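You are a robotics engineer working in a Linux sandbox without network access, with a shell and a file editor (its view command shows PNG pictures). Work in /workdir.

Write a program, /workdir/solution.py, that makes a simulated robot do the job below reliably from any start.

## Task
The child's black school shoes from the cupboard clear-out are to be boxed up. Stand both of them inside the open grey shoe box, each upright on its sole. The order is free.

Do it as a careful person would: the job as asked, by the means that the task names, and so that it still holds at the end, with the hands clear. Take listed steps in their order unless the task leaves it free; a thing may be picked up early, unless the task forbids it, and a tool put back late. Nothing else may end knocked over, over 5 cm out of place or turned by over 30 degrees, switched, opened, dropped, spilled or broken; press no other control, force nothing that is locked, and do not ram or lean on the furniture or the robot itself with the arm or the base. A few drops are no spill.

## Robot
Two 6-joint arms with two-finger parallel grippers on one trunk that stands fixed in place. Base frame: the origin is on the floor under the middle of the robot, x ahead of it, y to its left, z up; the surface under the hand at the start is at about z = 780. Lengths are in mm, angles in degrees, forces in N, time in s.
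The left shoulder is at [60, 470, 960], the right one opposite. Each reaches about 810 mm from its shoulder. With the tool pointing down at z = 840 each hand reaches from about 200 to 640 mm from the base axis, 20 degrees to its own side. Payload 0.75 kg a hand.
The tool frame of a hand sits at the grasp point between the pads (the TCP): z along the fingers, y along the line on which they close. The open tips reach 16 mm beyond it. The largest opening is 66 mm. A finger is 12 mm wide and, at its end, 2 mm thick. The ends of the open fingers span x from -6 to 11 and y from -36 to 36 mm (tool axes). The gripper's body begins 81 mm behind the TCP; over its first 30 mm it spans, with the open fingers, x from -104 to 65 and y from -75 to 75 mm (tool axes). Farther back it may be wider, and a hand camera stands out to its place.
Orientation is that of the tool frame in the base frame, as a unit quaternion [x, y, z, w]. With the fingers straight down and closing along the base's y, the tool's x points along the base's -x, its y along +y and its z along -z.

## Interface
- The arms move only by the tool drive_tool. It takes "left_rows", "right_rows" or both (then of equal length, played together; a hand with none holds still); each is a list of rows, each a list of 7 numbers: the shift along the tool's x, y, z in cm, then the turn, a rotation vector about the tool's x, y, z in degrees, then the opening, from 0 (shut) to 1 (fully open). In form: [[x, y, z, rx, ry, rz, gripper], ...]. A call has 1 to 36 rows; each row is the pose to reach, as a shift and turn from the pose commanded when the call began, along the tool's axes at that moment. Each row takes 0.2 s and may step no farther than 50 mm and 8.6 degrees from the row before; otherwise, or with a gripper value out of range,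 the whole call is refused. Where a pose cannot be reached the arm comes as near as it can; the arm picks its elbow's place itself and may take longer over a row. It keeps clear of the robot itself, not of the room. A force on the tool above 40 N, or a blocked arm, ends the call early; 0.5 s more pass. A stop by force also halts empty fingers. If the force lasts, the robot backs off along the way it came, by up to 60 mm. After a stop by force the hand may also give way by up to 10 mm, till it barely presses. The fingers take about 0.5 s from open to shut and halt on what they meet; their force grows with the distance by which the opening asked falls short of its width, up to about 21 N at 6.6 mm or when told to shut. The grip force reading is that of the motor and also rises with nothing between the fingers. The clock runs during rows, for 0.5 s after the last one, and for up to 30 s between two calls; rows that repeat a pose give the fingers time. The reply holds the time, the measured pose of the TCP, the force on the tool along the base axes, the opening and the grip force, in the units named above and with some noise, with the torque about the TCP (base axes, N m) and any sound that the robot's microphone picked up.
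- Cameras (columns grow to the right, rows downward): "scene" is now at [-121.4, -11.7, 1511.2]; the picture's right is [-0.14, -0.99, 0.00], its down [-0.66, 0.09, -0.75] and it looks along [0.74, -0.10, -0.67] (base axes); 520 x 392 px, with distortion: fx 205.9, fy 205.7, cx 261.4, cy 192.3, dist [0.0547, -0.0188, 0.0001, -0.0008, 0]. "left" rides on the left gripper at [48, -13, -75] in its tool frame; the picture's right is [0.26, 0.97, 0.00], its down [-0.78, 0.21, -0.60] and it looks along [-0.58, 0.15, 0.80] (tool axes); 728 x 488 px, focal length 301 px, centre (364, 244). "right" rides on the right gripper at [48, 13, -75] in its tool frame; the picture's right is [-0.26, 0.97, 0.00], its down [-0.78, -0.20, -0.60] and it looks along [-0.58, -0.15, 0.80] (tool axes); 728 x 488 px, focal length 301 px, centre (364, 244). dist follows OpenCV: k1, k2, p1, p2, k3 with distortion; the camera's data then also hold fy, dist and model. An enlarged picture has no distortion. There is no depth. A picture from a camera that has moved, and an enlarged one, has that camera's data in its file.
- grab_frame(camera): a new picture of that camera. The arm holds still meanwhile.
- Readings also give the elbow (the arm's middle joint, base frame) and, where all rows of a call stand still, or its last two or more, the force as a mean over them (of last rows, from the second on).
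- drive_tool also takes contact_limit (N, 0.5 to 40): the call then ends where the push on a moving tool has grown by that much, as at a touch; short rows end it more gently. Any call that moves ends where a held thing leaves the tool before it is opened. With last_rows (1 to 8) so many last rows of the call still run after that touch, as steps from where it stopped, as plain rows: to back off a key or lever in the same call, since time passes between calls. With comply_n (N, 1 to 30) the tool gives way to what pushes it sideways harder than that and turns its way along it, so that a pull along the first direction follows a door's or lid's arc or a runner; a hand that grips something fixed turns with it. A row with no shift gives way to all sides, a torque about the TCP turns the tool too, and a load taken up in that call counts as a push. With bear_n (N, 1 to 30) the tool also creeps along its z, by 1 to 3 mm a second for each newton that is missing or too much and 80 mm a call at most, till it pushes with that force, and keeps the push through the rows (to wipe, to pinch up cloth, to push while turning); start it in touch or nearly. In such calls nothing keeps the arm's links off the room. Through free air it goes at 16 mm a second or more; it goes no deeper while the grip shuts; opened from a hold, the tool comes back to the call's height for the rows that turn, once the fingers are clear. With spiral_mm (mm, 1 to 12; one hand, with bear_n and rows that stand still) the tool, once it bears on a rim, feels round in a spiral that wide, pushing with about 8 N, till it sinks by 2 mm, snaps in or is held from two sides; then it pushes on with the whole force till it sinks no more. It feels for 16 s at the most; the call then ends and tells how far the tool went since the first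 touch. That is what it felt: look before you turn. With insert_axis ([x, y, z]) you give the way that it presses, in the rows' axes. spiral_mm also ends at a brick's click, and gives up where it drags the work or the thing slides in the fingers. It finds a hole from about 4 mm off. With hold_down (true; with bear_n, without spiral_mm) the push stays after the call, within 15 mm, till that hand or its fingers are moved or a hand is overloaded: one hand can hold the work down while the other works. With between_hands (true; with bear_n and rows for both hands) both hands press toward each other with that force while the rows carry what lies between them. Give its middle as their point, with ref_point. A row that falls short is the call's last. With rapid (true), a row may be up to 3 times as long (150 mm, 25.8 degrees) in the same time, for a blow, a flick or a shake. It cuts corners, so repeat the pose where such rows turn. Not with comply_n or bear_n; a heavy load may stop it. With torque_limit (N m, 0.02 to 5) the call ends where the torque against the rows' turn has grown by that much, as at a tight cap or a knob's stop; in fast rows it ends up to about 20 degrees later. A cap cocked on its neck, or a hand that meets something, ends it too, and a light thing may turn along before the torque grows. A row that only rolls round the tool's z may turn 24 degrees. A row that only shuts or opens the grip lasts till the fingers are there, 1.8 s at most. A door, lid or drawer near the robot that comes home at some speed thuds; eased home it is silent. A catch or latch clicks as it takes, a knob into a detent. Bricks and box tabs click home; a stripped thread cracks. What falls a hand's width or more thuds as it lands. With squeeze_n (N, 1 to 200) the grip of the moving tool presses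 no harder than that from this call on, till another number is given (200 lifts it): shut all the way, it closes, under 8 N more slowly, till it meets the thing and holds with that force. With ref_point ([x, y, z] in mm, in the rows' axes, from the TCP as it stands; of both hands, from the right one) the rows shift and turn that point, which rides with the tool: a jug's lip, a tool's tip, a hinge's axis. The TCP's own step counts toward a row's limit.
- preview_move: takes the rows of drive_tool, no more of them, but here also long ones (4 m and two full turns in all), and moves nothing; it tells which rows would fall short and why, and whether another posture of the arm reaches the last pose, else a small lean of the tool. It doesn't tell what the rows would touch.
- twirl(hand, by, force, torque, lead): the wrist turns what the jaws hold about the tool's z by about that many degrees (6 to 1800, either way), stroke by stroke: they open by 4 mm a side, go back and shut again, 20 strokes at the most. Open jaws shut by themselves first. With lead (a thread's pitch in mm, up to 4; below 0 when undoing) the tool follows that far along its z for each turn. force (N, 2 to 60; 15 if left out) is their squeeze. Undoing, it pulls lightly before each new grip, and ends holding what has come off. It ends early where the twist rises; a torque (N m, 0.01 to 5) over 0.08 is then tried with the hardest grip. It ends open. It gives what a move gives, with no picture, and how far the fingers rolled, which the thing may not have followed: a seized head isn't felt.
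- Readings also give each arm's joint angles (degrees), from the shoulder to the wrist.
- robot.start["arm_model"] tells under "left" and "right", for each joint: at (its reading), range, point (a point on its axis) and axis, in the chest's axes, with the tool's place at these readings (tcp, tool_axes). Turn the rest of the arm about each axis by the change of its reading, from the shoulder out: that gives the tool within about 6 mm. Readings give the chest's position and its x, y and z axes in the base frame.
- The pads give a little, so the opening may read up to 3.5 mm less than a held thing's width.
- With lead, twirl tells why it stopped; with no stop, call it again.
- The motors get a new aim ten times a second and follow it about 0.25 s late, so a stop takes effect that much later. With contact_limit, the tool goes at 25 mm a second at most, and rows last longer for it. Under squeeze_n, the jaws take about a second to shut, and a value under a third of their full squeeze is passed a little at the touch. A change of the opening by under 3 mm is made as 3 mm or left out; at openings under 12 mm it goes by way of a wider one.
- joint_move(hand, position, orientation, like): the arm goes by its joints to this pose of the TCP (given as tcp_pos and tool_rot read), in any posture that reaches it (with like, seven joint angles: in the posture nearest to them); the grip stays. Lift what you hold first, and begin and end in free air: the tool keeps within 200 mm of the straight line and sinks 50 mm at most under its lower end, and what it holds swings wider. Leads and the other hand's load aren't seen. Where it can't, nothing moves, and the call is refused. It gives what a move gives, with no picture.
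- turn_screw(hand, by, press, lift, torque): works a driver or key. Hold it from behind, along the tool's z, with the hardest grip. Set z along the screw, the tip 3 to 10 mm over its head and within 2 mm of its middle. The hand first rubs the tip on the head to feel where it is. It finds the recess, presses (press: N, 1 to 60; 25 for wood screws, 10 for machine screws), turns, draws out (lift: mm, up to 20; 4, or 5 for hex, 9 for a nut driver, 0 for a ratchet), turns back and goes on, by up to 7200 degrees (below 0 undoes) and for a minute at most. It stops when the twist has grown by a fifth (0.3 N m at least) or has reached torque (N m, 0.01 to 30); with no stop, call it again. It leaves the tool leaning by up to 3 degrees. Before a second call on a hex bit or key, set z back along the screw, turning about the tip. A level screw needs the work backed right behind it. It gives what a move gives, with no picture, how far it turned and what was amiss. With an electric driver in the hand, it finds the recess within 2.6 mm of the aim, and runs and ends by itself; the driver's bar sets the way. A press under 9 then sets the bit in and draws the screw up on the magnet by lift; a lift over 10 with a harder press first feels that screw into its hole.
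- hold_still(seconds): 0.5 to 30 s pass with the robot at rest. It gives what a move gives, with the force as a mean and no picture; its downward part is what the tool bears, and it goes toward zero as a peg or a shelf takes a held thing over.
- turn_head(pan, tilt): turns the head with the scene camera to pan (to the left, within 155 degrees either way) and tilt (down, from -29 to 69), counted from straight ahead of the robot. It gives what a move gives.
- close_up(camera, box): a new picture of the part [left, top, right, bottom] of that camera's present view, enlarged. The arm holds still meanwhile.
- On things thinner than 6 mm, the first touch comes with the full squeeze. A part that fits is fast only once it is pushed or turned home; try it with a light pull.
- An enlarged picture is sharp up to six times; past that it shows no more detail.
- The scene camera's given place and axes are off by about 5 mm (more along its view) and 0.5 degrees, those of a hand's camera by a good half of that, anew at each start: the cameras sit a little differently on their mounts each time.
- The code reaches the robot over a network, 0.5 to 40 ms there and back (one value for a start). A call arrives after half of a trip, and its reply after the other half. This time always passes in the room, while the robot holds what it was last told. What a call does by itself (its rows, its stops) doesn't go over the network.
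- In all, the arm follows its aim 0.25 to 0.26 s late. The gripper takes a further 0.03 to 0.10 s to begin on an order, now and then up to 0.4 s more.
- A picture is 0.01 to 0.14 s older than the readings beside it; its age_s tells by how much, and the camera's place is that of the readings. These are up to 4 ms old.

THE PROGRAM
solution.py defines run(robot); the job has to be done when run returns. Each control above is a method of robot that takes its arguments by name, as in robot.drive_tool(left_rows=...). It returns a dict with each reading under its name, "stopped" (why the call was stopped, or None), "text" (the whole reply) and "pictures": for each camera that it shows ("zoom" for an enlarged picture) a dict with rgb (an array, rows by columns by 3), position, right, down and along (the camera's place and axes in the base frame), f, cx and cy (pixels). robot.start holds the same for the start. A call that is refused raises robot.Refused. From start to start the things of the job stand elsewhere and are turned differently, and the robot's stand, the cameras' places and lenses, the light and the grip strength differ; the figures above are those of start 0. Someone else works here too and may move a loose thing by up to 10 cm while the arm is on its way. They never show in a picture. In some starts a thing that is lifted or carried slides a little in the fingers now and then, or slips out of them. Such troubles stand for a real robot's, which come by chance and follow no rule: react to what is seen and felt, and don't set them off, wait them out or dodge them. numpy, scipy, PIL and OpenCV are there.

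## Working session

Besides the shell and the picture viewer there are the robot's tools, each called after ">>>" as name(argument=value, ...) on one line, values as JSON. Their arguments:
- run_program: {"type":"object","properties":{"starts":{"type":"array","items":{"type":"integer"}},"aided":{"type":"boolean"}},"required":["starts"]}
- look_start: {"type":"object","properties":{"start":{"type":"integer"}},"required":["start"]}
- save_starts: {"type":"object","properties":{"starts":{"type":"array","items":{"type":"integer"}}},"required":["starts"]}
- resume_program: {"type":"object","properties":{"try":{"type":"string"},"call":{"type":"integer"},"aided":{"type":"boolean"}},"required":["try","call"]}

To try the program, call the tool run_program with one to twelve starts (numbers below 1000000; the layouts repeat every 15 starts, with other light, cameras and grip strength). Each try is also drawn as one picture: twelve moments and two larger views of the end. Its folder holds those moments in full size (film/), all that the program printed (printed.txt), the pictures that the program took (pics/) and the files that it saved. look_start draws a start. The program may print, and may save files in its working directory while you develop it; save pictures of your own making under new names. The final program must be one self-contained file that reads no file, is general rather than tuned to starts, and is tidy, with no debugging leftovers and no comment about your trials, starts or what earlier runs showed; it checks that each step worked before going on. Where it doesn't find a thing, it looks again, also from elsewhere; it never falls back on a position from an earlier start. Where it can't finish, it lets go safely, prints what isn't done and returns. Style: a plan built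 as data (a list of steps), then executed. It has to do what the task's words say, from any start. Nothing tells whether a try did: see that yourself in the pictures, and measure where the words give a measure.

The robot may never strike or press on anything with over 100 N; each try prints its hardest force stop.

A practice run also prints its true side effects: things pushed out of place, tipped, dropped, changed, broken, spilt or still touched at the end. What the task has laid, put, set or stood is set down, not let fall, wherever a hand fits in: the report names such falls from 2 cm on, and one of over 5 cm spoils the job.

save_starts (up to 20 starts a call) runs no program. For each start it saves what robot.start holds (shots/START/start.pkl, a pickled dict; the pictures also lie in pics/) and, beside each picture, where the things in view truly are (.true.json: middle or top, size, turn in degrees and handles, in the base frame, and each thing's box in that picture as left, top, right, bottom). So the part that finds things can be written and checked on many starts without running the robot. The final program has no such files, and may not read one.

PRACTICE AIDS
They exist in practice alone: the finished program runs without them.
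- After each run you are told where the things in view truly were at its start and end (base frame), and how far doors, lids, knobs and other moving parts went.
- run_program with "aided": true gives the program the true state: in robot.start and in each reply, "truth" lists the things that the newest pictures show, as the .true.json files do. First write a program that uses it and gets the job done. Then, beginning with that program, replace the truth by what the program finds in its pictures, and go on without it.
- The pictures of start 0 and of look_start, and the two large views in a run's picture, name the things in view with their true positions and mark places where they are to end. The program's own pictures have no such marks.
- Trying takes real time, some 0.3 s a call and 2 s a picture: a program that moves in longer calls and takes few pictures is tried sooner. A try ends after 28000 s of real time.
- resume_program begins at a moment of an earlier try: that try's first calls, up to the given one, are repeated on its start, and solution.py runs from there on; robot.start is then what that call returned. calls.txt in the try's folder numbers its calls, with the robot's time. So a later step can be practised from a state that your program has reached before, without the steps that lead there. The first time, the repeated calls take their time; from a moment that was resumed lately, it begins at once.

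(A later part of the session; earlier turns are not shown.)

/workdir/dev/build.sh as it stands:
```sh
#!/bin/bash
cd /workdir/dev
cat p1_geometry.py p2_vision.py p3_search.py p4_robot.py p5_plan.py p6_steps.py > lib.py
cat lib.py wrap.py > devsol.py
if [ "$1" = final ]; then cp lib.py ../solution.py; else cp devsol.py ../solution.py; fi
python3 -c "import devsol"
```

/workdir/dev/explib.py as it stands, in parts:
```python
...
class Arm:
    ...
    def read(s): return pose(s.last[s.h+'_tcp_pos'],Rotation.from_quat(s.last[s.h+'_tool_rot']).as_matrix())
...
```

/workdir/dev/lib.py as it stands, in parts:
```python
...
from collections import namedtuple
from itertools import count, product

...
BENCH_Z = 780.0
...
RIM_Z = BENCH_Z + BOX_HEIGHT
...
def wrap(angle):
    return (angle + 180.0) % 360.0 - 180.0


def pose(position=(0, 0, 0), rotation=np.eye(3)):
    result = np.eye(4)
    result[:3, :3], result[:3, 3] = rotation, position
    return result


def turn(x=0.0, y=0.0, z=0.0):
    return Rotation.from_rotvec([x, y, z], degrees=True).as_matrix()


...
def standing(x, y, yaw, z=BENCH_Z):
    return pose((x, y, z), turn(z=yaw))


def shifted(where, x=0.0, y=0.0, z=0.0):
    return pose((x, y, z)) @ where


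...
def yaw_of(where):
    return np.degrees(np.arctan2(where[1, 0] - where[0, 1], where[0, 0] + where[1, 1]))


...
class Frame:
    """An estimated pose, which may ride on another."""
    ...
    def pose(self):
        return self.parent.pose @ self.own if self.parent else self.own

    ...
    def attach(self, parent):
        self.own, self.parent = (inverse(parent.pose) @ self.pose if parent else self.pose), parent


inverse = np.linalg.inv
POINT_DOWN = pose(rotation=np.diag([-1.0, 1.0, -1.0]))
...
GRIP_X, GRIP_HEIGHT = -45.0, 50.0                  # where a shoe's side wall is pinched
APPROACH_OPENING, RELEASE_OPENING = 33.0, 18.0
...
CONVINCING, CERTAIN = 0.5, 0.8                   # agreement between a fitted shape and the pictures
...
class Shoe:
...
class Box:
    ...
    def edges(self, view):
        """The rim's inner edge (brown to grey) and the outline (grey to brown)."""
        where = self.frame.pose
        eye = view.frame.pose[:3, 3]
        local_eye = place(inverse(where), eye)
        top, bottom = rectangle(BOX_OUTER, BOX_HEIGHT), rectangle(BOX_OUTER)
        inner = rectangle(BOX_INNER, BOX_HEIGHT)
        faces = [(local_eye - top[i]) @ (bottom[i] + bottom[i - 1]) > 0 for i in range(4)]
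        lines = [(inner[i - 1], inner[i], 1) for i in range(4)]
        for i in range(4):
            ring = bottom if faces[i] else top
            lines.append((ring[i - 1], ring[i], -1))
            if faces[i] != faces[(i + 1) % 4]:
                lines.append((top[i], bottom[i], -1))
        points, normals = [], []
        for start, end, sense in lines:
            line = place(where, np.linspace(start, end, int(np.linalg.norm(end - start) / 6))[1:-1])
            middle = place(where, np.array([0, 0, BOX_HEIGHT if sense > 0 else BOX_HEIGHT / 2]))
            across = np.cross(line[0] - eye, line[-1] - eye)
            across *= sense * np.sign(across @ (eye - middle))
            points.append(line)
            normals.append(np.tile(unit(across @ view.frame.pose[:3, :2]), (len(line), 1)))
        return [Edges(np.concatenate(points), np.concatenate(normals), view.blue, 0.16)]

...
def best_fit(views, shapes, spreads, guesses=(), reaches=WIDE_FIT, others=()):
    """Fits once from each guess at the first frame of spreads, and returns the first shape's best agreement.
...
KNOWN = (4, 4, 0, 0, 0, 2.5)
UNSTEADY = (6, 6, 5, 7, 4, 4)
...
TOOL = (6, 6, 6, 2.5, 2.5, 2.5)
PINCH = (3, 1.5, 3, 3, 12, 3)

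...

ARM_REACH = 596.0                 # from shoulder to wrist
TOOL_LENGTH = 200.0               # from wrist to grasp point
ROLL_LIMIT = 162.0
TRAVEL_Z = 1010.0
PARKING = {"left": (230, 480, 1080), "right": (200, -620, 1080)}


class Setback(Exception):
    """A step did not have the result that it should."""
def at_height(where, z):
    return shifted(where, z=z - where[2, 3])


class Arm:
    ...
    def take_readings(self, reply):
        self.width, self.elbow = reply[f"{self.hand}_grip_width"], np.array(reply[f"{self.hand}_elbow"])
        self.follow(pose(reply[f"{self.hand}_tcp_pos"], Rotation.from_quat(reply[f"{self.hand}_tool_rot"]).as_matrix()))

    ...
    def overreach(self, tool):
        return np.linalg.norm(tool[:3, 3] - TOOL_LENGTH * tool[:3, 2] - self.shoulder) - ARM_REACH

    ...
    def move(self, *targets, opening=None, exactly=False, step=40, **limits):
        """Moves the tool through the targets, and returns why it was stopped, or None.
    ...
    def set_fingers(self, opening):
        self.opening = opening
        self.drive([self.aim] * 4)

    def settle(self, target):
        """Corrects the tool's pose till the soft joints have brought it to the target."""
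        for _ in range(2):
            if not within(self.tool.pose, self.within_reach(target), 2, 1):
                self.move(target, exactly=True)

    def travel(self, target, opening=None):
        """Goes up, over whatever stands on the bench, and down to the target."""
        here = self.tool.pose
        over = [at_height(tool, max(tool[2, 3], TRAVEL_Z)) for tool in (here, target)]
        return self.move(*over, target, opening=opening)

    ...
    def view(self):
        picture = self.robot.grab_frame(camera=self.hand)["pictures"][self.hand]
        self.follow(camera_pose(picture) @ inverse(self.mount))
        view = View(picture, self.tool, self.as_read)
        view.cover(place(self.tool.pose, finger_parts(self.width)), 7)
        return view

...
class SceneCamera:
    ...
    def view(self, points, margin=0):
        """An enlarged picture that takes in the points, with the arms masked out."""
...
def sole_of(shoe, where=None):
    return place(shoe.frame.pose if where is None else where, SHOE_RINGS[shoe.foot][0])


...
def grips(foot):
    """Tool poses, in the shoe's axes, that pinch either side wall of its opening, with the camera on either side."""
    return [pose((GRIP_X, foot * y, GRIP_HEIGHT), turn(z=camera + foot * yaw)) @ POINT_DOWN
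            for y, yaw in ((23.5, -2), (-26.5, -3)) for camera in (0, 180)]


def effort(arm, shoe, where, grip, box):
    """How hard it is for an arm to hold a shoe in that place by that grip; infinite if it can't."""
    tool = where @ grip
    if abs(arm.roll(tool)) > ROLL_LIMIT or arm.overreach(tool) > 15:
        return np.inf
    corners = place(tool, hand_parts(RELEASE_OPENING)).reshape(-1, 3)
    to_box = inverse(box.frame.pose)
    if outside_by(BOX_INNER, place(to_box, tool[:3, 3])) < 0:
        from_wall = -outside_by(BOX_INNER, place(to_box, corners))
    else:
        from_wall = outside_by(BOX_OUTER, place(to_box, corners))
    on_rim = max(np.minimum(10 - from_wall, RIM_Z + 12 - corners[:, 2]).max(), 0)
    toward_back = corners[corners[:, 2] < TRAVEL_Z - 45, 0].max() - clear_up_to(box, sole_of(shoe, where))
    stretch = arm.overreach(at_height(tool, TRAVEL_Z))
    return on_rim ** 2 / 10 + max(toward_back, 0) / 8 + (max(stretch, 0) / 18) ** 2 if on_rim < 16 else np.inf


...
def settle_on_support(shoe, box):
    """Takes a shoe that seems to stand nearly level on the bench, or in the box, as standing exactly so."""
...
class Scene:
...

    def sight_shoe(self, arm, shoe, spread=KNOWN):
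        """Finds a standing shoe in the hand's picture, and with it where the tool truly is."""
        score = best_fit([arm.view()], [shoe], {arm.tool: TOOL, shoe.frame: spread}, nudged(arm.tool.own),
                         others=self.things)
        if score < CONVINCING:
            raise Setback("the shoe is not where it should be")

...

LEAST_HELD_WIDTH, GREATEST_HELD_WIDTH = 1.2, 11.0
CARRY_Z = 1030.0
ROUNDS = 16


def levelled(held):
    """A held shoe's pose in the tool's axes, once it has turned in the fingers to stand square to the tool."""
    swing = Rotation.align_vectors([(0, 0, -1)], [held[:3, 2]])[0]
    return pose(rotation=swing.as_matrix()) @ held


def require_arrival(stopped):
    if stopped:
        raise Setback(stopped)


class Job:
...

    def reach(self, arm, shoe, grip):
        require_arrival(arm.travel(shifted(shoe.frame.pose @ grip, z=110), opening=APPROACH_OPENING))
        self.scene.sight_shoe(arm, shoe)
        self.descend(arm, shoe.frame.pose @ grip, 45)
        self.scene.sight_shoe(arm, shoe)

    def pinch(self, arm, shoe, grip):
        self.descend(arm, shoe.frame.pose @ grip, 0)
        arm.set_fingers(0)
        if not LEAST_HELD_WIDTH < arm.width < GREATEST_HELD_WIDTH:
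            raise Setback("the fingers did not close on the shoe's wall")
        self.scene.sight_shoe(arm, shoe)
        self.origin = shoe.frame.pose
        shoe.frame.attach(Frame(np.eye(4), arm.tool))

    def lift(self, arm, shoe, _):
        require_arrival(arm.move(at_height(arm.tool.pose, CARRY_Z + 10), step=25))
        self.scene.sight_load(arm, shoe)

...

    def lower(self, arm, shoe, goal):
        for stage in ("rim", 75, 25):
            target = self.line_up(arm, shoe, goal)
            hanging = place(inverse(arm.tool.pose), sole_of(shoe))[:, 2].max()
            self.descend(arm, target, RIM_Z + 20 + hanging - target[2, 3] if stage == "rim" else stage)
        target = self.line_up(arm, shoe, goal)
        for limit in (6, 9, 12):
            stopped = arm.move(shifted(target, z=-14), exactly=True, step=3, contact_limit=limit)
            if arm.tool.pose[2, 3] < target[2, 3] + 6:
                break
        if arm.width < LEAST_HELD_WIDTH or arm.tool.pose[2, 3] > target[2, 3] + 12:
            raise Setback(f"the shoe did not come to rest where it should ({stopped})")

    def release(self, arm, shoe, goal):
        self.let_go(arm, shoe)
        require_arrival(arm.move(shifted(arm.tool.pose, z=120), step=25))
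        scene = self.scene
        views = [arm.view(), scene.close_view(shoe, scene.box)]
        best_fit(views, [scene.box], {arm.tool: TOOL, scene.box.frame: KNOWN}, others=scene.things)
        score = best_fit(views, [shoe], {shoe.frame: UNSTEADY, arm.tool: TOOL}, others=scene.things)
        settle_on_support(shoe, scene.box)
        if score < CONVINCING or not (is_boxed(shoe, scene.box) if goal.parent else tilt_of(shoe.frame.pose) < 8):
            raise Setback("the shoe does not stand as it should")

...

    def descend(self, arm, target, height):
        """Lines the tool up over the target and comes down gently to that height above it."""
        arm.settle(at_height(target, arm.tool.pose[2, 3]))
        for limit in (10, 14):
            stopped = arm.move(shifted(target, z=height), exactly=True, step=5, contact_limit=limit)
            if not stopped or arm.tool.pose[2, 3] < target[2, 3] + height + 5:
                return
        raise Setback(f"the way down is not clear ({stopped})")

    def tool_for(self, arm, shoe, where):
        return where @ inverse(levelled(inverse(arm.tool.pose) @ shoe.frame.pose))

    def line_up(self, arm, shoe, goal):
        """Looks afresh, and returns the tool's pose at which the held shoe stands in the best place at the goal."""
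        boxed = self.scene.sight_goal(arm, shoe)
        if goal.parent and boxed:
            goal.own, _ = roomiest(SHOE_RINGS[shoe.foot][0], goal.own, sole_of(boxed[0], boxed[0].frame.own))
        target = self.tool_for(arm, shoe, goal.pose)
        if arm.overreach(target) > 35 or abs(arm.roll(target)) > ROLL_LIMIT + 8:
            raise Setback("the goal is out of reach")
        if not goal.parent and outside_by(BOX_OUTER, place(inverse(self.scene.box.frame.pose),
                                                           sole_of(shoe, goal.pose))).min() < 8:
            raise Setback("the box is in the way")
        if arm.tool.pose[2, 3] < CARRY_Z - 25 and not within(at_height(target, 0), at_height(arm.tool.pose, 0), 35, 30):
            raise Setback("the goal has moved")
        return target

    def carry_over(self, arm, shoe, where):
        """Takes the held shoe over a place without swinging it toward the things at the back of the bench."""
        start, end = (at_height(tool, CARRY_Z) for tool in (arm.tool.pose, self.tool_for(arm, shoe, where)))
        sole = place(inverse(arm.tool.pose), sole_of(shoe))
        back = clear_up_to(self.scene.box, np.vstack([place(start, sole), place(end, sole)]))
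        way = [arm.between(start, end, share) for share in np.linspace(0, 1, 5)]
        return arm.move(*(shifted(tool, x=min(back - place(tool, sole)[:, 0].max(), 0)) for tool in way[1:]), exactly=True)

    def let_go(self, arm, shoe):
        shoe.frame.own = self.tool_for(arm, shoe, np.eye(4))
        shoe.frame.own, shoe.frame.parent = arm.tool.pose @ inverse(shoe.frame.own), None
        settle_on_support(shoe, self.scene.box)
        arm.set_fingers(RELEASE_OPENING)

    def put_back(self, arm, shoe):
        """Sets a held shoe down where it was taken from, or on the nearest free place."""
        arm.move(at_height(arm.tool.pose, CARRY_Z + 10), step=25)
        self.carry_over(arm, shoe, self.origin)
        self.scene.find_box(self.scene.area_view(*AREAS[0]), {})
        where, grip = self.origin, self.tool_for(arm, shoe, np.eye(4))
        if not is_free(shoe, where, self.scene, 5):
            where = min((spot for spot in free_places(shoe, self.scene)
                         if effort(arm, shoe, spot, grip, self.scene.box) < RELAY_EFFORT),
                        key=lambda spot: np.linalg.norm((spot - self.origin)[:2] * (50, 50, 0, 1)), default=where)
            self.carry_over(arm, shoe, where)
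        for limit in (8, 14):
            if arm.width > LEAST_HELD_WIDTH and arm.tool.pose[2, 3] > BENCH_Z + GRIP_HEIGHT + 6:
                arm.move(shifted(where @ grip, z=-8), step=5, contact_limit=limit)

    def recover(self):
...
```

```bash
cd /workdir/dev; grep -E "^== (reach|release)|sight_load|SETBACK" ../runs/008_start4/out.txt | sed -E 's/\| d.*//' | cut -c1-150 | head -90; n=$(grep -n "^== release" ../runs/008_start4/out.txt | head -1 | cut -d: -f1); sed -n "$((n-62)),$((n+10))p" ../runs/008_start4/out.txt | grep -v "truth .314" | cut -c1-200
```

```text
== reach left 1 [-45.  -26.5  50. ] yaw 177.0 tilt 0.0
   FIT lift/sight_load [20, 21] Shoe 1 0.94 [0.97, 0.92] [361.6 224.5 975.8] yaw -96.2 tilt 3.1 
   FIT lower/line_up/sight_goal/sight_load [23, 24] Shoe 1 0.88 [0.87, 0.88] [312.6 -15.6 982.2] yaw -107.3 tilt 7.8 
!!!! SETBACK the way down is not clear (stopped in row 6 (left hand): the force on the tool changed by as much as was asked; the commanded pose now li
== reach left 1 [-45.  -26.5  50. ] yaw -3.0 tilt 0.0
   FIT lift/sight_load [52, 53] Shoe 1 0.87 [0.83, 0.89] [374.3 225.8 978.9] yaw -93.2 tilt 3.7 
   FIT lower/line_up/sight_goal/sight_load [55, 56] Shoe 1 0.86 [0.79, 0.93] [309.8 -16.8 986.9] yaw -107.3 tilt 9.5 
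!!!! SETBACK the way down is not clear (stopped in row 5 (left hand): the force on the tool changed by as much as was asked; the commanded pose now li
== reach left 1 [-45.  -26.5  50. ] yaw 177.0 tilt 0.0
   FIT lift/sight_load [83, 84] Shoe 1 0.88 [0.88, 0.88] [373.  225.5 984.5] yaw -90.2 tilt 2.0 
   FIT lower/line_up/sight_goal/sight_load [86, 87] Shoe 1 0.86 [0.81, 0.9] [308.2 -22.7 995.9] yaw -107.1 tilt 5.3 
!!!! SETBACK the way down is not clear (stopped in row 4 (left hand): the force on the tool changed by as much as was asked; the commanded pose now li
== reach left 1 [-45.   23.5  50. ] yaw 178.0 tilt 0.0
   FIT lift/sight_load [113, 114] Shoe 1 0.84 [0.79, 0.87] [362.8 221.5 980.3] yaw -91.8 tilt 7.9 
   FIT lower/line_up/sight_goal/sight_load [116, 117] Shoe 1 0.85 [0.78, 0.89] [299.5 -19.4 995.7] yaw -106.7 tilt 2.7 
!!!! SETBACK the way down is not clear (stopped in row 4 (left hand): the force on the tool changed by as much as was asked; the commanded pose now li
== reach left 1 [-45.  -26.5  50. ] yaw -3.0 tilt 0.0
   FIT lift/sight_load [144, 145] Shoe 1 0.88 [0.87, 0.89] [368.2 221.5 978. ] yaw -88.3 tilt 1.9 
   FIT lower/line_up/sight_goal/sight_load [147, 148] Shoe 1 0.87 [0.84, 0.91] [305.1 -22.2 988.6] yaw -106.6 tilt 5.7 
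!!!! SETBACK the way down is not clear (stopped in row 7 (left hand): the force on the tool changed by as much as was asked; the commanded pose now li
== reach left 1 [-45.  -26.5  50. ] yaw 177.0 tilt 0.0
   FIT lift/sight_load [175, 176] Shoe 1 0.88 [0.89, 0.87] [371.9 230.2 983. ] yaw -85.6 tilt 6.5 
   FIT lower/line_up/sight_goal/sight_load [178, 179] Shoe 1 0.87 [0.87, 0.88] [311.5 -15.5 982.8] yaw -106.5 tilt 11.1 
!!!! SETBACK the way down is not clear (stopped in row 6 (left hand): the force on the tool changed by as much as was asked; the commanded pose now li
== reach left 1 [-45.   23.5  50. ] yaw -2.0 tilt 0.0
   FIT lift/sight_load [206, 207] Shoe 1 0.85 [0.83, 0.85] [361.6 226.9 986.4] yaw -87.6 tilt 7.6 
   FIT lower/line_up/sight_goal/sight_load [209, 210] Shoe 1 0.85 [0.73, 0.88] [297.7 -20.4 992.4] yaw -107.0 tilt 2.5 
!!!! SETBACK the way down is not clear (stopped in row 4 (left hand): the force on the tool changed by as much as was asked; the commanded pose now li
== reach left 1 [-45.   23.5  50. ] yaw 178.0 tilt 0.0
   FIT lift/sight_load [238, 239] Shoe 1 0.85 [0.81, 0.87] [351.3 233.8 988.5] yaw -88.8 tilt 8.7 
   FIT lower/line_up/sight_goal/sight_load [241, 242] Shoe 1 0.85 [0.79, 0.88] [300.7 -20.5 986.3] yaw -106.5 tilt 3.0 
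   FIT lower/line_up/sight_goal/sight_load [247, 248] Shoe 1 0.83 [0.78, 0.86] [294.5 -20.4 913.7] yaw -107.0 tilt 6.2 
   FIT lower/line_up/sight_goal/sight_load [251, 252] Shoe 1 0.79 [0.76, 0.8] [294.3 -21.4 864.9] yaw -107.1 tilt 5.3 
   FIT lower/line_up/sight_goal/sight_load [256, 257] Shoe 1 0.76 [0.73, 0.79] [295.8 -25.3 817.1] yaw -107.0 tilt 5.3 
== release left 1 [41.2 27.2  4. ] yaw 163.7 tilt 0.0
== reach right -1 [-45.  -23.5  50. ] yaw 2.0 tilt 0.0
   FIT lift/sight_load [276, 277] Shoe -1 0.85 [0.94, 0.82] [ 314.1 -433.6  979.1] yaw -136.0 tilt 4.2 
   FIT lower/line_up/sight_goal/sight_load [279, 280] Shoe -1 0.87 [0.84, 0.88] [ 375.6 -108.4  990.2] yaw -99.0 tilt 7.6 
!!!! SETBACK the way down is not clear (stopped in row 4 (right hand): the force on the tool changed by as much as was asked; the commanded pose now l
== reach right -1 [-45.  -23.5  50. ] yaw -178.0 tilt 0.0
   FIT lift/sight_load [308, 309] Shoe -1 0.87 [0.92, 0.83] [ 329.  -436.1  971.9] yaw -131.7 tilt 4.4 
   FIT lower/line_up/sight_goal/sight_load [311, 312] Shoe -1 0.9 [0.91, 0.89] [ 380.1 -108.2  985.2] yaw -98.2 tilt 8.6 
!!!! SETBACK the way down is not clear (stopped in row 5 (right hand): the force on the tool changed by as much as was asked; the commanded pose now l
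== reach right -1 [-45.  -23.5  50. ] yaw 2.0 tilt 0.0
   FIT lift/sight_load [338, 339] Shoe -1 0.81 [0.89, 0.78] [ 337.8 -435.8  987.2] yaw -129.8 tilt 4.4 
   FIT lower/line_up/sight_goal/sight_load [341, 342] Shoe -1 0.88 [0.84, 0.91] [ 384.1 -104.6  994.2] yaw -98.4 tilt 7.9 
!!!! SETBACK the way down is not clear (stopped in row 3 (right hand): the force on the tool changed by as much as was asked; the commanded pose now l
== reach right -1 [-45.  -23.5  50. ] yaw -178.0 tilt 0.0
   FIT lift/sight_load [369, 370] Shoe -1 0.83 [0.88, 0.8] [ 347.5 -431.8  983.4] yaw -126.7 tilt 4.3 
   FIT lower/line_up/sight_goal/sight_load [372, 373] Shoe -1 0.9 [0.9, 0.89] [ 383.9 -108.   990.8] yaw -99.0 tilt 9.7 
!!!! SETBACK the way down is not clear (stopped in row 3 (right hand): the force on the tool changed by as much as was asked; the commanded pose now l
== reach right -1 [-45.  -23.5  50. ] yaw 2.0 tilt 0.0
   FIT lift/sight_load [400, 401] Shoe -1 0.79 [0.85, 0.77] [ 353.7 -429.3  984.2] yaw -124.9 tilt 4.3 
   FIT lower/line_up/sight_goal/sight_load [403, 404] Shoe -1 0.86 [0.8, 0.89] [ 388.2 -108.4  992.4] yaw -98.0 tilt 11.1 
!!!! SETBACK the way down is not clear (stopped in row 3 (right hand): the force on the tool changed by as much as was asked; the commanded pose now l
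== reach right -1 [-45.  -23.5  50. ] yaw -178.0 tilt 0.0
   FIT lift/sight_load [433, 434] Shoe -1 0.79 [0.87, 0.74] [ 362.2 -427.8  987.4] yaw -120.3 tilt 4.4 
   FIT lower/line_up/sight_goal/sight_load [436, 437] Shoe -1 0.91 [0.92, 0.9] [ 383.1 -108.4  988.8] yaw -98.2 tilt 9.3 
!!!! SETBACK the way down is not clear (stopped in row 2 (right hand): the force on the tool changed by as much as was asked; the commanded pose now l
== reach right -1 [-45.  -23.5  50. ] yaw 2.0 tilt 0.0
   FIT lift/sight_load [465, 466] Shoe -1 0.75 [0.71, 0.78] [ 367.8 -427.1  989.1] yaw -119.3 tilt 3.2 
   FIT lower/line_up/sight_goal/sight_load [468, 469] Shoe -1 0.83 [0.64, 0.95] [ 383.2 -108.6  984.7] yaw -98.2 tilt 6.5 
!!!! SETBACK the way down is not clear (stopped in row 3 (right hand): the force on the tool changed by as much as was asked; the commanded pose now l
== reach right -1 [-45.  -23.5  50. ] yaw -178.0 tilt 0.0
   FIT lift/sight_load [497, 498] Shoe -1 0.78 [0.87, 0.72] [ 377.6 -422.3  996.5] yaw -116.3 tilt 4.7 
   FIT lower/line_up/sight_goal/sight_load [500, 501] Shoe -1 0.89 [0.91, 0.88] [ 383.6 -110.3  983.1] yaw -97.6 tilt 9.7 
!!!! SETBACK the way down is not clear (stopped in row 4 (right hand): the force on the tool changed by as much as was asked; the commanded pose now l
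== reach right -1 [-45.  -23.5  50. ] yaw 2.0 tilt 0.0
   FIT lift/sight_load [528, 529] Shoe -1 0.75 [0.71, 0.77] [ 376.8 -424.5  985. ] yaw -114.3 tilt 4.6 
   FIT lower/line_up/sight_goal/sight_load [531, 532] Shoe -1 0.8 [0.62, 0.88] [ 383.9 -108.5  978. ] yaw -98.0 tilt 9.2 
!!!! SETBACK the way down is not clear (stopped in row 3 (right hand): the force on the tool changed by as much as was asked; the commanded pose now l
== pinch left 1 [-45.   23.5  50. ] yaw 178.0 tilt 0.0
  #232 t=336.8 descend/settle/move/drive left 1 [386.8 272.  881. ] F [2.6, -2.0, 4.1] w 32.8 0.1  
  #233 t=337.5 descend/settle/move/drive left 1 [385.4 272.8 880.6] F [0.0, 1.3, 1.3] w 32.8 0.1  
  #234 t=340.1 pinch/descend/move/drive left 10 [385.7 271.  836.8] F [3.4, -1.0, 6.3] w 32.8 0.1 10 
  #235 t=341.4 pinch/set_fingers/drive left 3 [387.2 271.7 836.4] F [1.1, 0.7, 5.1] w 4.0 32.7  
   FIT pinch/sight_shoe [236] Shoe 1 0.84 [0.84] [359.5 231.  780. ] yaw -87.2 tilt 0.0 | d [-0.1 -0.5 -0.7  0.6 -3.1  0. ] [ 0.   0.2  0.  -0.   0.  -0. ] 0.1s
      belief 1 [359.5 231.  780. ] yaw -87.2 tilt 0.0 in box [297.2 -27.4   0. ] yaw -176.6 tilt 0.0
      truth [364.0, 231.0, 817.0] -86.0 3 [779.0, 855.0] in box [299.5 -23.8] -175 ([335.0, -68.0], 89.0)
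== lift left 1 
  #237 t=343.8 lift/move/drive left 9 [ 386.6  271.5 1038.5] F [0.7, -2.0, -9.7] w 3.6 33.0  
   FIT lift/sight_load [238, 239] Shoe 1 0.85 [0.81, 0.87] [351.3 233.8 988.5] yaw -88.8 tilt 8.7 | d [ 1.6  1.8  3.  -0.9  5.8 -1.4] [ 1.3  1.7  3.8  0.1  3.9 -0.2] 0.1s
      belief 1 [351.3 233.8 988.5] yaw -88.8 tilt 8.7 in box [300.  -19.1 208.5] yaw -178.2 tilt 8.7
      truth [360.0, 232.0, 1021.0] -89.0 8 [979.0, 1064.0] in box [300.4 -19.8] -178 ([335.0, -68.0], 89.0)
== carry left 1 [41.2 27.2  4. ] yaw 163.7 tilt 0.0
  #240 t=346.2 carry/carry_over/move/drive left 8 [ 342.5    7.4 1039.3] F [-14.2, 24.3, -13.1] w 3.6 32.3  
      belief 1 [300.3 -21.5 988.4] yaw -106.6 tilt 3.7 in box [ 44.1  29.1 208.4] yaw 164.0 tilt 3.7
      truth [307.0, -21.0, 1019.0] -107.0 3 [982.0, 1056.0] in box [46.5 28.8] 164 ([335.0, -68.0], 89.0)
== lower left 1 [41.2 27.2  4. ] yaw 163.7 tilt 0.0
== line_up left 1 [41.2 27.2  4. ] yaw 163.7 tilt 0.0
   FIT lower/line_up/sight_goal/sight_load [241, 242] Shoe 1 0.85 [0.79, 0.88] [300.7 -20.5 986.3] yaw -106.5 tilt 3.0 | d [ 0.4  0.8 -0.6  1.2 -0.8  0.2] [ 0.6  0.8 -0.4  0.6 -0.6  0.4] 0.1s
   FIT lower/line_up/sight_goal/find_box [242] Box  0.92 [0.92] [328.5 -66.4 780. ] yaw 89.4 tilt 0.0 | d 0.1s
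   FIT lower/line_up/sight_goal [241, 242] Box  0.88 [0.71, 0.92, 0.79, 0.88] [328.5 -66.4 780. ] yaw 89.4 tilt 0.0 | d [-0.1  0.2 -0.3 -0.5  0.   0.6] [ 0.   0.   0.   0.1 -0.1  0.1] [ 0.  0.  0.  0.
      belief 1 [300.8 -20.4 986.2] yaw -106.4 tilt 3.0 in box [ 45.6  28.2 206.2] yaw 164.3 tilt 3.0
      truth [307.0, -22.0, 1019.0] -107.0 3 [982.0, 1056.0] in box [45.5 28.8] 164 ([335.0, -68.0], 89.0)
  #243 t=348.0 descend/settle/move/drive left 1 [ 339.5    2.4 1039.3] F [-13.5, 21.8, -10.8] w 3.6 33.2  
  #244 t=348.7 descend/settle/move/drive left 1 [ 340.9    1.4 1034.6] F [6.3, -11.9, 6.5] w 3.6 32.8  
  #245 t=349.9 lower/descend/move/drive left 13 [ 341.5    0.3 1011.4] F [14.3, -25.4, 7.2] w 3.6 33.0 10 stopped in row 3 (left hand): the force on the tool changed by as much as w
  #246 t=352.0 lower/descend/move/drive left 8 [338.8   5.4 966.1] F [15.5, -28.9, 3.1] w 3.6 33.6 14 
== line_up left 1 [41.2 27.2  4. ] yaw 163.7 tilt 0.0
   FIT lower/line_up/sight_goal/sight_load [247, 248] Shoe 1 0.83 [0.78, 0.86] [294.5 -20.4 913.7] yaw -107.0 tilt 6.2 | d [ 0.3  0.3 -1.2  0.1  0.1  0.1] [ 0.2  0.3 -1.1  0.5 -0.1 -0.2] 0.1s
   FIT lower/line_up/sight_goal/find_box [248] Box  0.92 [0.92] [328.4 -66.5 780. ] yaw 89.4 tilt 0.0 | d 0.1s
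   FIT lower/line_up/sight_goal [247, 248] Box  0.92 [0.68, 0.92, 0.78, 0.86] [328.4 -66.5 780. ] yaw 89.4 tilt 0.0 | d [-0.1  0.1 -0.2 -0.2  0.   0.2] [ 0.   0.  -0.1  0.   0.   0. ] [ 0. -0. -0.  0.
      belief 1 [294.5 -20.4 913.7] yaw -107.0 tilt 6.2 in box [ 45.7  34.4 133.7] yaw 163.7 tilt 6.2
      truth [303.0, -23.0, 948.0] -107.0 6 [908.0, 987.0] in box [44.4 32.8] 164 ([335.0, -68.0], 89.0)
  #249 t=353.8 descend/settle/move/drive left 1 [340.9   2.4 966.2] F [15.7, -26.5, 1.9] w 3.6 32.8  
  #250 t=356.5 lower/descend/move/drive left 11 [338.8   5.2 917.1] F [13.7, -22.4, 0.3] w 3.6 33.3 10 
== line_up left 1 [41.2 27.2  4. ] yaw 163.7 tilt 0.0
   FIT lower/line_up/sight_goal/sight_load [251, 252] Shoe 1 0.79 [0.76, 0.8] [294.3 -21.4 864.9] yaw -107.1 tilt 5.3 | d [-0.9  0.3  0.2  0.1 -0.1 -0. ] [-0.7  0.2  0.5  0.1  0.1 -0.2] 0.5s
   FIT lower/line_up/sight_goal/find_box [252] Box  0.88 [0.88] [328.6 -66.4 780. ] yaw 89.4 tilt 0.0 | d 0.1s
   FIT lower/line_up/sight_goal [251, 252] Box  0.88 [0.53, 0.88, 0.75, 0.8] [328.5 -66.4 780. ] yaw 89.3 tilt 0.0 | d [-0.4 -0.   0.8 -0.1 -0.2 -0. ] [-0.4  0.   0.7 -0.  -0.2 -0. ] [-0. -0. -0.  0. 
      belief 1 [294.  -21.4 865.5] yaw -107.2 tilt 5.1 in box [44.6 35.  85.5] yaw 163.5 tilt 5.1
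      truth [303.0, -23.0, 899.0] -107.0 5 [858.0, 939.0] in box [44.4 32.8] 164 ([335.0, -68.0], 89.0)
  #253 t=358.7 descend/settle/move/drive left 1 [339.5   4.1 920.7] F [-6.5, 10.6, -8.2] w 3.6 32.9  
  #254 t=359.5 descend/settle/move/drive left 1 [341.8   1.1 930.2] F [-13.8, 21.3, -6.5] w 3.6 32.8  
  #255 t=362.8 lower/descend/move/drive left 14 [341.3   1.5 868.3] F [2.4, -3.3, 4.1] w 3.6 32.9 10 
== line_up left 1 [41.2 27.2  4. ] yaw 163.7 tilt 0.0
   FIT lower/line_up/sight_goal/sight_load [256, 257] Shoe 1 0.76 [0.73, 0.79] [295.8 -25.3 817.1] yaw -107.0 tilt 5.3 | d [-0.5  0.1  0.1 -0.3 -0.  -0.1] [-0.3  0.   0.4  0.6 -0.2 -0.6] 0.5s
   FIT lower/line_up/sight_goal/find_box [257] Box  0.86 [0.86] [328.6 -66.4 780. ] yaw 89.3 tilt 0.0 | d 0.1s
   FIT lower/line_up/sight_goal [256, 257] Box  0.85 [0.0, 0.85, 0.74, 0.79] [328.6 -66.4 780. ] yaw 89.3 tilt 0.0 | d [-0.3 -0.   0.6  0.1 -0.2 -0.1] [-0.3  0.   0.5  0.  -0.  -0.1] [ 0. -0. -0.  0. 
      belief 1 [295.5 -25.2 817.5] yaw -107.1 tilt 5.3 in box [40.8 33.6 37.5] yaw 163.6 tilt 5.3
      truth [306.0, -27.0, 850.0] -107.0 5 [810.0, 890.0] in box [40.5 29.7] 164 ([335.0, -68.0], 89.0)
  #258 t=367.3 lower/move/drive left 15 [341.3   1.2 840.7] F [-1.6, 1.6, -1.0] w 3.6 32.9 6 stopped in row 13 (left hand): the force on the tool changed by as much as 
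      belief 1 [296.1 -25.1 790.1] yaw -107.1 tilt 5.6 in box [40.9 33.  10.1] yaw 163.6 tilt 5.6
      truth [306.0, -27.0, 822.0] -107.0 5 [782.0, 862.0] in box [40.5 29.7] 164 ([335.0, -68.0], 89.0)
== release left 1 [41.2 27.2  4. ] yaw 163.7 tilt 0.0
  #259 t=368.7 release/let_go/set_fingers/drive left 3 [340.1   3.3 841.4] F [-5.1, 7.9, -0.7] w 17.6 0.0  
  #260 t=370.2 release/move/drive left 5 [338.9   5.9 944.9] F [-1.2, 1.2, -7.3] w 17.6 0.1  
   FIT release [261, 262] Box  0.86 [0.93, 0.85] [328.6 -66.4 780. ] yaw 89.3 tilt 0.0 | d [ 0.5 -0.9 -1.6 -1.1  0.   0.2] [0. 0. 0. 0. 0. 0.] 0.1s
   FIT release [261, 262] Shoe 1 0.85 [0.82, 0.88] [296.4 -24.4 784.2] yaw -106.3 tilt 0.7 | d [-4.8  1.1  0.2  0.6  0.2  0.7] [-0.   1.3 -0.6 -0.5  0.1  1.2] 0.1s
      belief 1 [296.4 -24.4 784. ] yaw -106.3 tilt 0.0 in box [41.6 32.7  4. ] yaw 164.4 tilt 0.0
      truth [302.0, -27.0, 819.0] -107.0 0 [784.0, 854.0] in box [41. 33.] 163 ([335.0, -68.0], 90.0)
== park left  
  #263 t=374.4 park/travel/move/drive left 16 [ 239.   473.4 1092.2] F [9.4, -0.9, 5.4] w 17.6 0.1  
== reach right -1 [-45.  -23.5  50. ] yaw 2.0 tilt 0.0
```

```bash
cd /workdir/dev; python3 - <<'EOF'
s=open('p4_robot.py').read()
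s=s.replace('ARM_REACH = 596.0 ','ARM_REACH = 582.0 ')
a=s.index('    def settle(self, target):'); b=s.index('    def travel(')
s=s[:a]+'''    def descend(self, target, height):
        """Comes down to that height over the target in short stages, each of which corrects what the last one left."""
        bottom = target[2, 3] + height
        for _ in range(20):
            level = self.tool.pose[2, 3]
            if level < bottom + 2.5:
                return
            self.move(at_height(target, max(level - 18, bottom)), exactly=True, step=7)
            if self.force[2] > BLOCKED_FORCE or self.opening == 0 and self.width < LEAST_HELD_WIDTH:
                break
        raise Setback("the way down was not free" if self.width > LEAST_HELD_WIDTH else "the shoe slipped out")

    def touch_down(self, target):
        """Goes straight down till the load rests, at about the target's height, and stops pressing."""
        for limit in (8, 35):
            if self.tool.pose[2, 3] > target[2, 3] + 5:
                self.move(at_height(self.tool.pose, target[2, 3] - 10), exactly=True, step=4, contact_limit=limit)
        self.move(self.tool.pose)

'''+s[b:]
s=s.replace('''        self.width, self.elbow = reply[f"{self.hand}_grip_width"], np.array(reply[f"{self.hand}_elbow"])
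''','''        self.width, self.force = reply[f"{self.hand}_grip_width"], reply[f"{self.hand}_wrist_force"]
        self.elbow = np.array(reply[f"{self.hand}_elbow"])
''')
s=s.replace('TRAVEL_Z = 1010.0\n','TRAVEL_Z = 1010.0\nBLOCKED_FORCE = 18.0\nLEAST_HELD_WIDTH, GREATEST_HELD_WIDTH = 1.2, 11.0\n')
open('p4_robot.py','w').write(s)

s=open('p5_plan.py').read()
s=s.replace('arm.overreach(tool) > 15','arm.overreach(tool) > 24').replace('(max(stretch, 0) / 18) ** 2','(max(stretch, 0) / 19) ** 2')
open('p5_plan.py','w').write(s)

s=open('p3_search.py').read()
s=s.replace('PINCH = (3, 1.5, 3, 3, 12, 3)','PINCH = (3, 2, 3, 5, 12, 3)')
open('p3_search.py','w').write(s)
s=open('p2_vision.py').read()
s=s.replace('view.blue, 0.16)','view.blue, 0.12)')
open('p2_vision.py','w').write(s)

s=open('p6_steps.py').read()
s=s.replace('LEAST_HELD_WIDTH, GREATEST_HELD_WIDTH = 1.2, 11.0\n','')
a=s.index('def levelled'); b=s.index('def require_arrival')
s=s[:a]+'''def present_grip(arm, shoe):
    """The upright tool's pose relative to the place on which the held shoe will come to stand.

    A shoe that hangs toe down turns level in the fingers as it is set down; one that leans sideways lands as it hangs.
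    """
    held = inverse(arm.tool.pose) @ shoe.frame.pose
    droop = np.degrees(np.arctan2(held[2, 0], held[0, 0]))
    held = POINT_DOWN @ pose(rotation=turn(y=wrap(2 * droop) / 2)) @ held
    return inverse(standing(*held[:2, 3], yaw_of(held), sole_of(shoe, held)[:, 2].min())) @ POINT_DOWN


'''+s[b:]
a=s.index('    def reach(self'); b=s.index('    def lift(')
s=s[:a]+'''    def reach(self, arm, shoe, grip):
        require_arrival(arm.travel(shifted(shoe.frame.pose @ grip, z=110), opening=APPROACH_OPENING))
        self.scene.sight_shoe(arm, shoe)
        arm.descend(shoe.frame.pose @ grip, 42)
        self.scene.sight_shoe(arm, shoe)

    def pinch(self, arm, shoe, grip):
        arm.descend(shoe.frame.pose @ grip, 0)
        arm.set_fingers(0)
        if not LEAST_HELD_WIDTH < arm.width < GREATEST_HELD_WIDTH:
            raise Setback("the fingers did not close on the shoe's wall")
        self.origin = shoe.frame.pose
        if best_fit([arm.view()], [shoe], {shoe.frame: UNSTEADY}, others=self.scene.things) < CONVINCING:
            raise Setback("the shoe is not in the fingers as it should be")
        shoe.frame.attach(Frame(np.eye(4), arm.tool))

'''+s[b:]
a=s.index('    def lower(self'); b=s.index('    def release(')
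s=s[:a]+'''    def lower(self, arm, shoe, goal):
        target = self.line_up(arm, shoe, goal)
        hanging = arm.tool.pose[2, 3] - sole_of(shoe)[:, 2].min()
        arm.descend(target, RIM_Z + 20 + hanging - target[2, 3])
        for height in (75, 22):
            target = self.line_up(arm, shoe, goal)
            arm.descend(target, height)
        arm.touch_down(target)
        if arm.width < LEAST_HELD_WIDTH or arm.tool.pose[2, 3] > target[2, 3] + 12:
            raise Setback("the shoe did not come to rest where it should")

'''+s[b:]
a=s.index('    def descend(self'); b=s.index('    def line_up(')
s=s[:a]+s[b:]
s=s.replace('self.tool_for(arm, shoe, goal.pose)','goal.pose @ present_grip(arm, shoe)').replace('self.tool_for(arm, shoe, where)','where @ present_grip(arm, shoe)')
s=s.replace('''        shoe.frame.own = self.tool_for(arm, shoe, np.eye(4))
        shoe.frame.own, shoe.frame.parent = arm.tool.pose @ inverse(shoe.frame.own), None
        settle_on_support(shoe, self.scene.box)
''','''        where = arm.tool.pose @ inverse(present_grip(arm, shoe))
        shoe.frame = Frame(standing(*where[:2, 3], yaw_of(where)))
        settle_on_support(shoe, self.scene.box)
''')
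s=s.replace('self.tool_for(arm, shoe, np.eye(4))','present_grip(arm, shoe)')
s=s.replace('''        for limit in (8, 14):
            if arm.width > LEAST_HELD_WIDTH and arm.tool.pose[2, 3] > BENCH_Z + GRIP_HEIGHT + 6:
                arm.move(shifted(where @ grip, z=-8), step=5, contact_limit=limit)
''','''        with suppress(Setback):
            arm.descend(where @ grip, 22)
            arm.touch_down(where @ grip)
''')
s=s.replace('def sight_shoe(self, arm, shoe, spread=KNOWN):','def sight_shoe(self, arm, shoe):').replace('{arm.tool: TOOL, shoe.frame: spread}','{arm.tool: TOOL, shoe.frame: KNOWN}')
s=s.replace('arm.overreach(target) > 35','arm.overreach(target) > 45')
s=s.replace('ROUNDS = 16','ROUNDS = 7')
open('p6_steps.py','w').write(s)
s=open('p1_geometry.py').read()
s=s.replace('from itertools import','from contextlib import suppress\nfrom itertools import')
open('p1_geometry.py','w').write(s)
EOF
./build.sh; python3 - <<'EOF'
import sys; sys.path.insert(0,'/workdir/dev')
from lib import *
import types
np.set_printoptions(suppress=True,precision=1)
for cam in (0,1):
  for foot in (1,-1):
    g=grips(foot)[cam]; tool=Frame(standing(300,100,40,1000)@g); arm=types.SimpleNamespace(tool=tool)
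    sh=Shoe(Frame(inverse(g),Frame(np.eye(4),tool)),foot)
    toe_down=np.sign(sh.frame.own[1,1])*-1
    sh.frame.parent.own=pose(rotation=turn(y=toe_down*40))
    print(cam,foot,'toe z dir',sh.frame.pose[2,0],np.abs(present_grip(arm,sh)-g).max())
EOF
grep -oE "F \[[^]]*\]" ../runs/008_start4/out.txt | python3 -c "
import sys,numpy as np
F=np.array([eval(l[2:]) for l in sys.stdin]); print(np.sort(np.linalg.norm(F,axis=1))[-10:], np.sort(F[:,2])[-10:])"
```

```text
0 1 toe z dir 0.6423960408422582 4.973799150320701e-14
0 -1 toe z dir 0.6423960408422582 7.105427357601002e-14
1 1 toe z dir 0.6423960408422582 6.394884621840902e-14
1 -1 toe z dir 0.6423960408422582 7.105427357601002e-14
[33.6251394  33.80798722 33.82321688 34.11128845 34.785198   34.7887913
 35.04682582 35.43035422 35.45447786 36.47752733] [ 9.4  9.5 10.1 10.8 10.9 11.1 11.7 11.9 12.1 14.1]
```

```bash
cd /workdir/dev; ls -la; cat build.sh; wc -l p*.py wrap.py
```

```text
total 9628
drwxr-xr-x 2 agent agent    4096 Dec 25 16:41 .
drwxr-xr-x 7 agent agent    4096 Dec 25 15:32 ..
-rw-r--r-- 1 agent agent 1763770 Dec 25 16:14 a.png
-rw-r--r-- 1 agent agent 2749656 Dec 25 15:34 b.png
-rw-r--r-- 1 agent agent    1842 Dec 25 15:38 base.py
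-rwxr-xr-x 1 agent agent     264 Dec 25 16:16 build.sh
-rw-r--r-- 1 agent agent     929 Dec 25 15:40 data.py
-rw-r--r-- 1 agent agent   56954 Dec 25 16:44 devsol.py
-rw-r--r-- 1 agent agent    6589 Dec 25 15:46 exp_lib.py
-rw-r--r-- 1 agent agent   11204 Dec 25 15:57 explib.py
-rw-r--r-- 1 agent agent    1372 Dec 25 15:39 grip.py
-rw-r--r-- 1 agent agent    2301 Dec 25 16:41 joints.py
-rw-r--r-- 1 agent agent   52012 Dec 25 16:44 lib.py
-rw-r--r-- 1 agent agent 2529789 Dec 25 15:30 m0.png
-rw-r--r-- 1 agent agent 2530021 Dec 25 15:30 m9.png
-rw-r--r-- 1 agent agent    5616 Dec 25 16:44 p1_geometry.py
-rw-r--r-- 1 agent agent   12831 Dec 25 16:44 p2_vision.py
-rw-r--r-- 1 agent agent    3919 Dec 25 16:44 p3_search.py
-rw-r--r-- 1 agent agent    8156 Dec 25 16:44 p4_robot.py
-rw-r--r-- 1 agent agent    7346 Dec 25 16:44 p5_plan.py
-rw-r--r-- 1 agent agent   14144 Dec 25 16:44 p6_steps.py
-rw-r--r-- 1 agent agent   18824 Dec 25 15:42 shape.pkl
-rw-r--r-- 1 agent agent    8267 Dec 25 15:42 shape.py
-rw-r--r-- 1 agent agent     609 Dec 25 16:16 show.py
-rw-r--r-- 1 agent agent    2165 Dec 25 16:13 t.py
-rw-r--r-- 1 agent agent    1211 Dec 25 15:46 table.txt
-rw-r--r-- 1 agent agent     980 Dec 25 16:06 viz.py
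-rw-r--r-- 1 agent agent    4942 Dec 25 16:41 wrap.py
#!/bin/bash
cd /workdir/dev
cat p1_geometry.py p2_vision.py p3_search.py p4_robot.py p5_plan.py p6_steps.py > lib.py
cat lib.py wrap.py > devsol.py
if [ "$1" = final ]; then cp lib.py ../solution.py; else cp devsol.py ../solution.py; fi
python3 -c "import devsol"
  150 p1_geometry.py
  259 p2_vision.py
   82 p3_search.py
  175 p4_robot.py
  143 p5_plan.py
  293 p6_steps.py
   78 wrap.py
 1180 total
```

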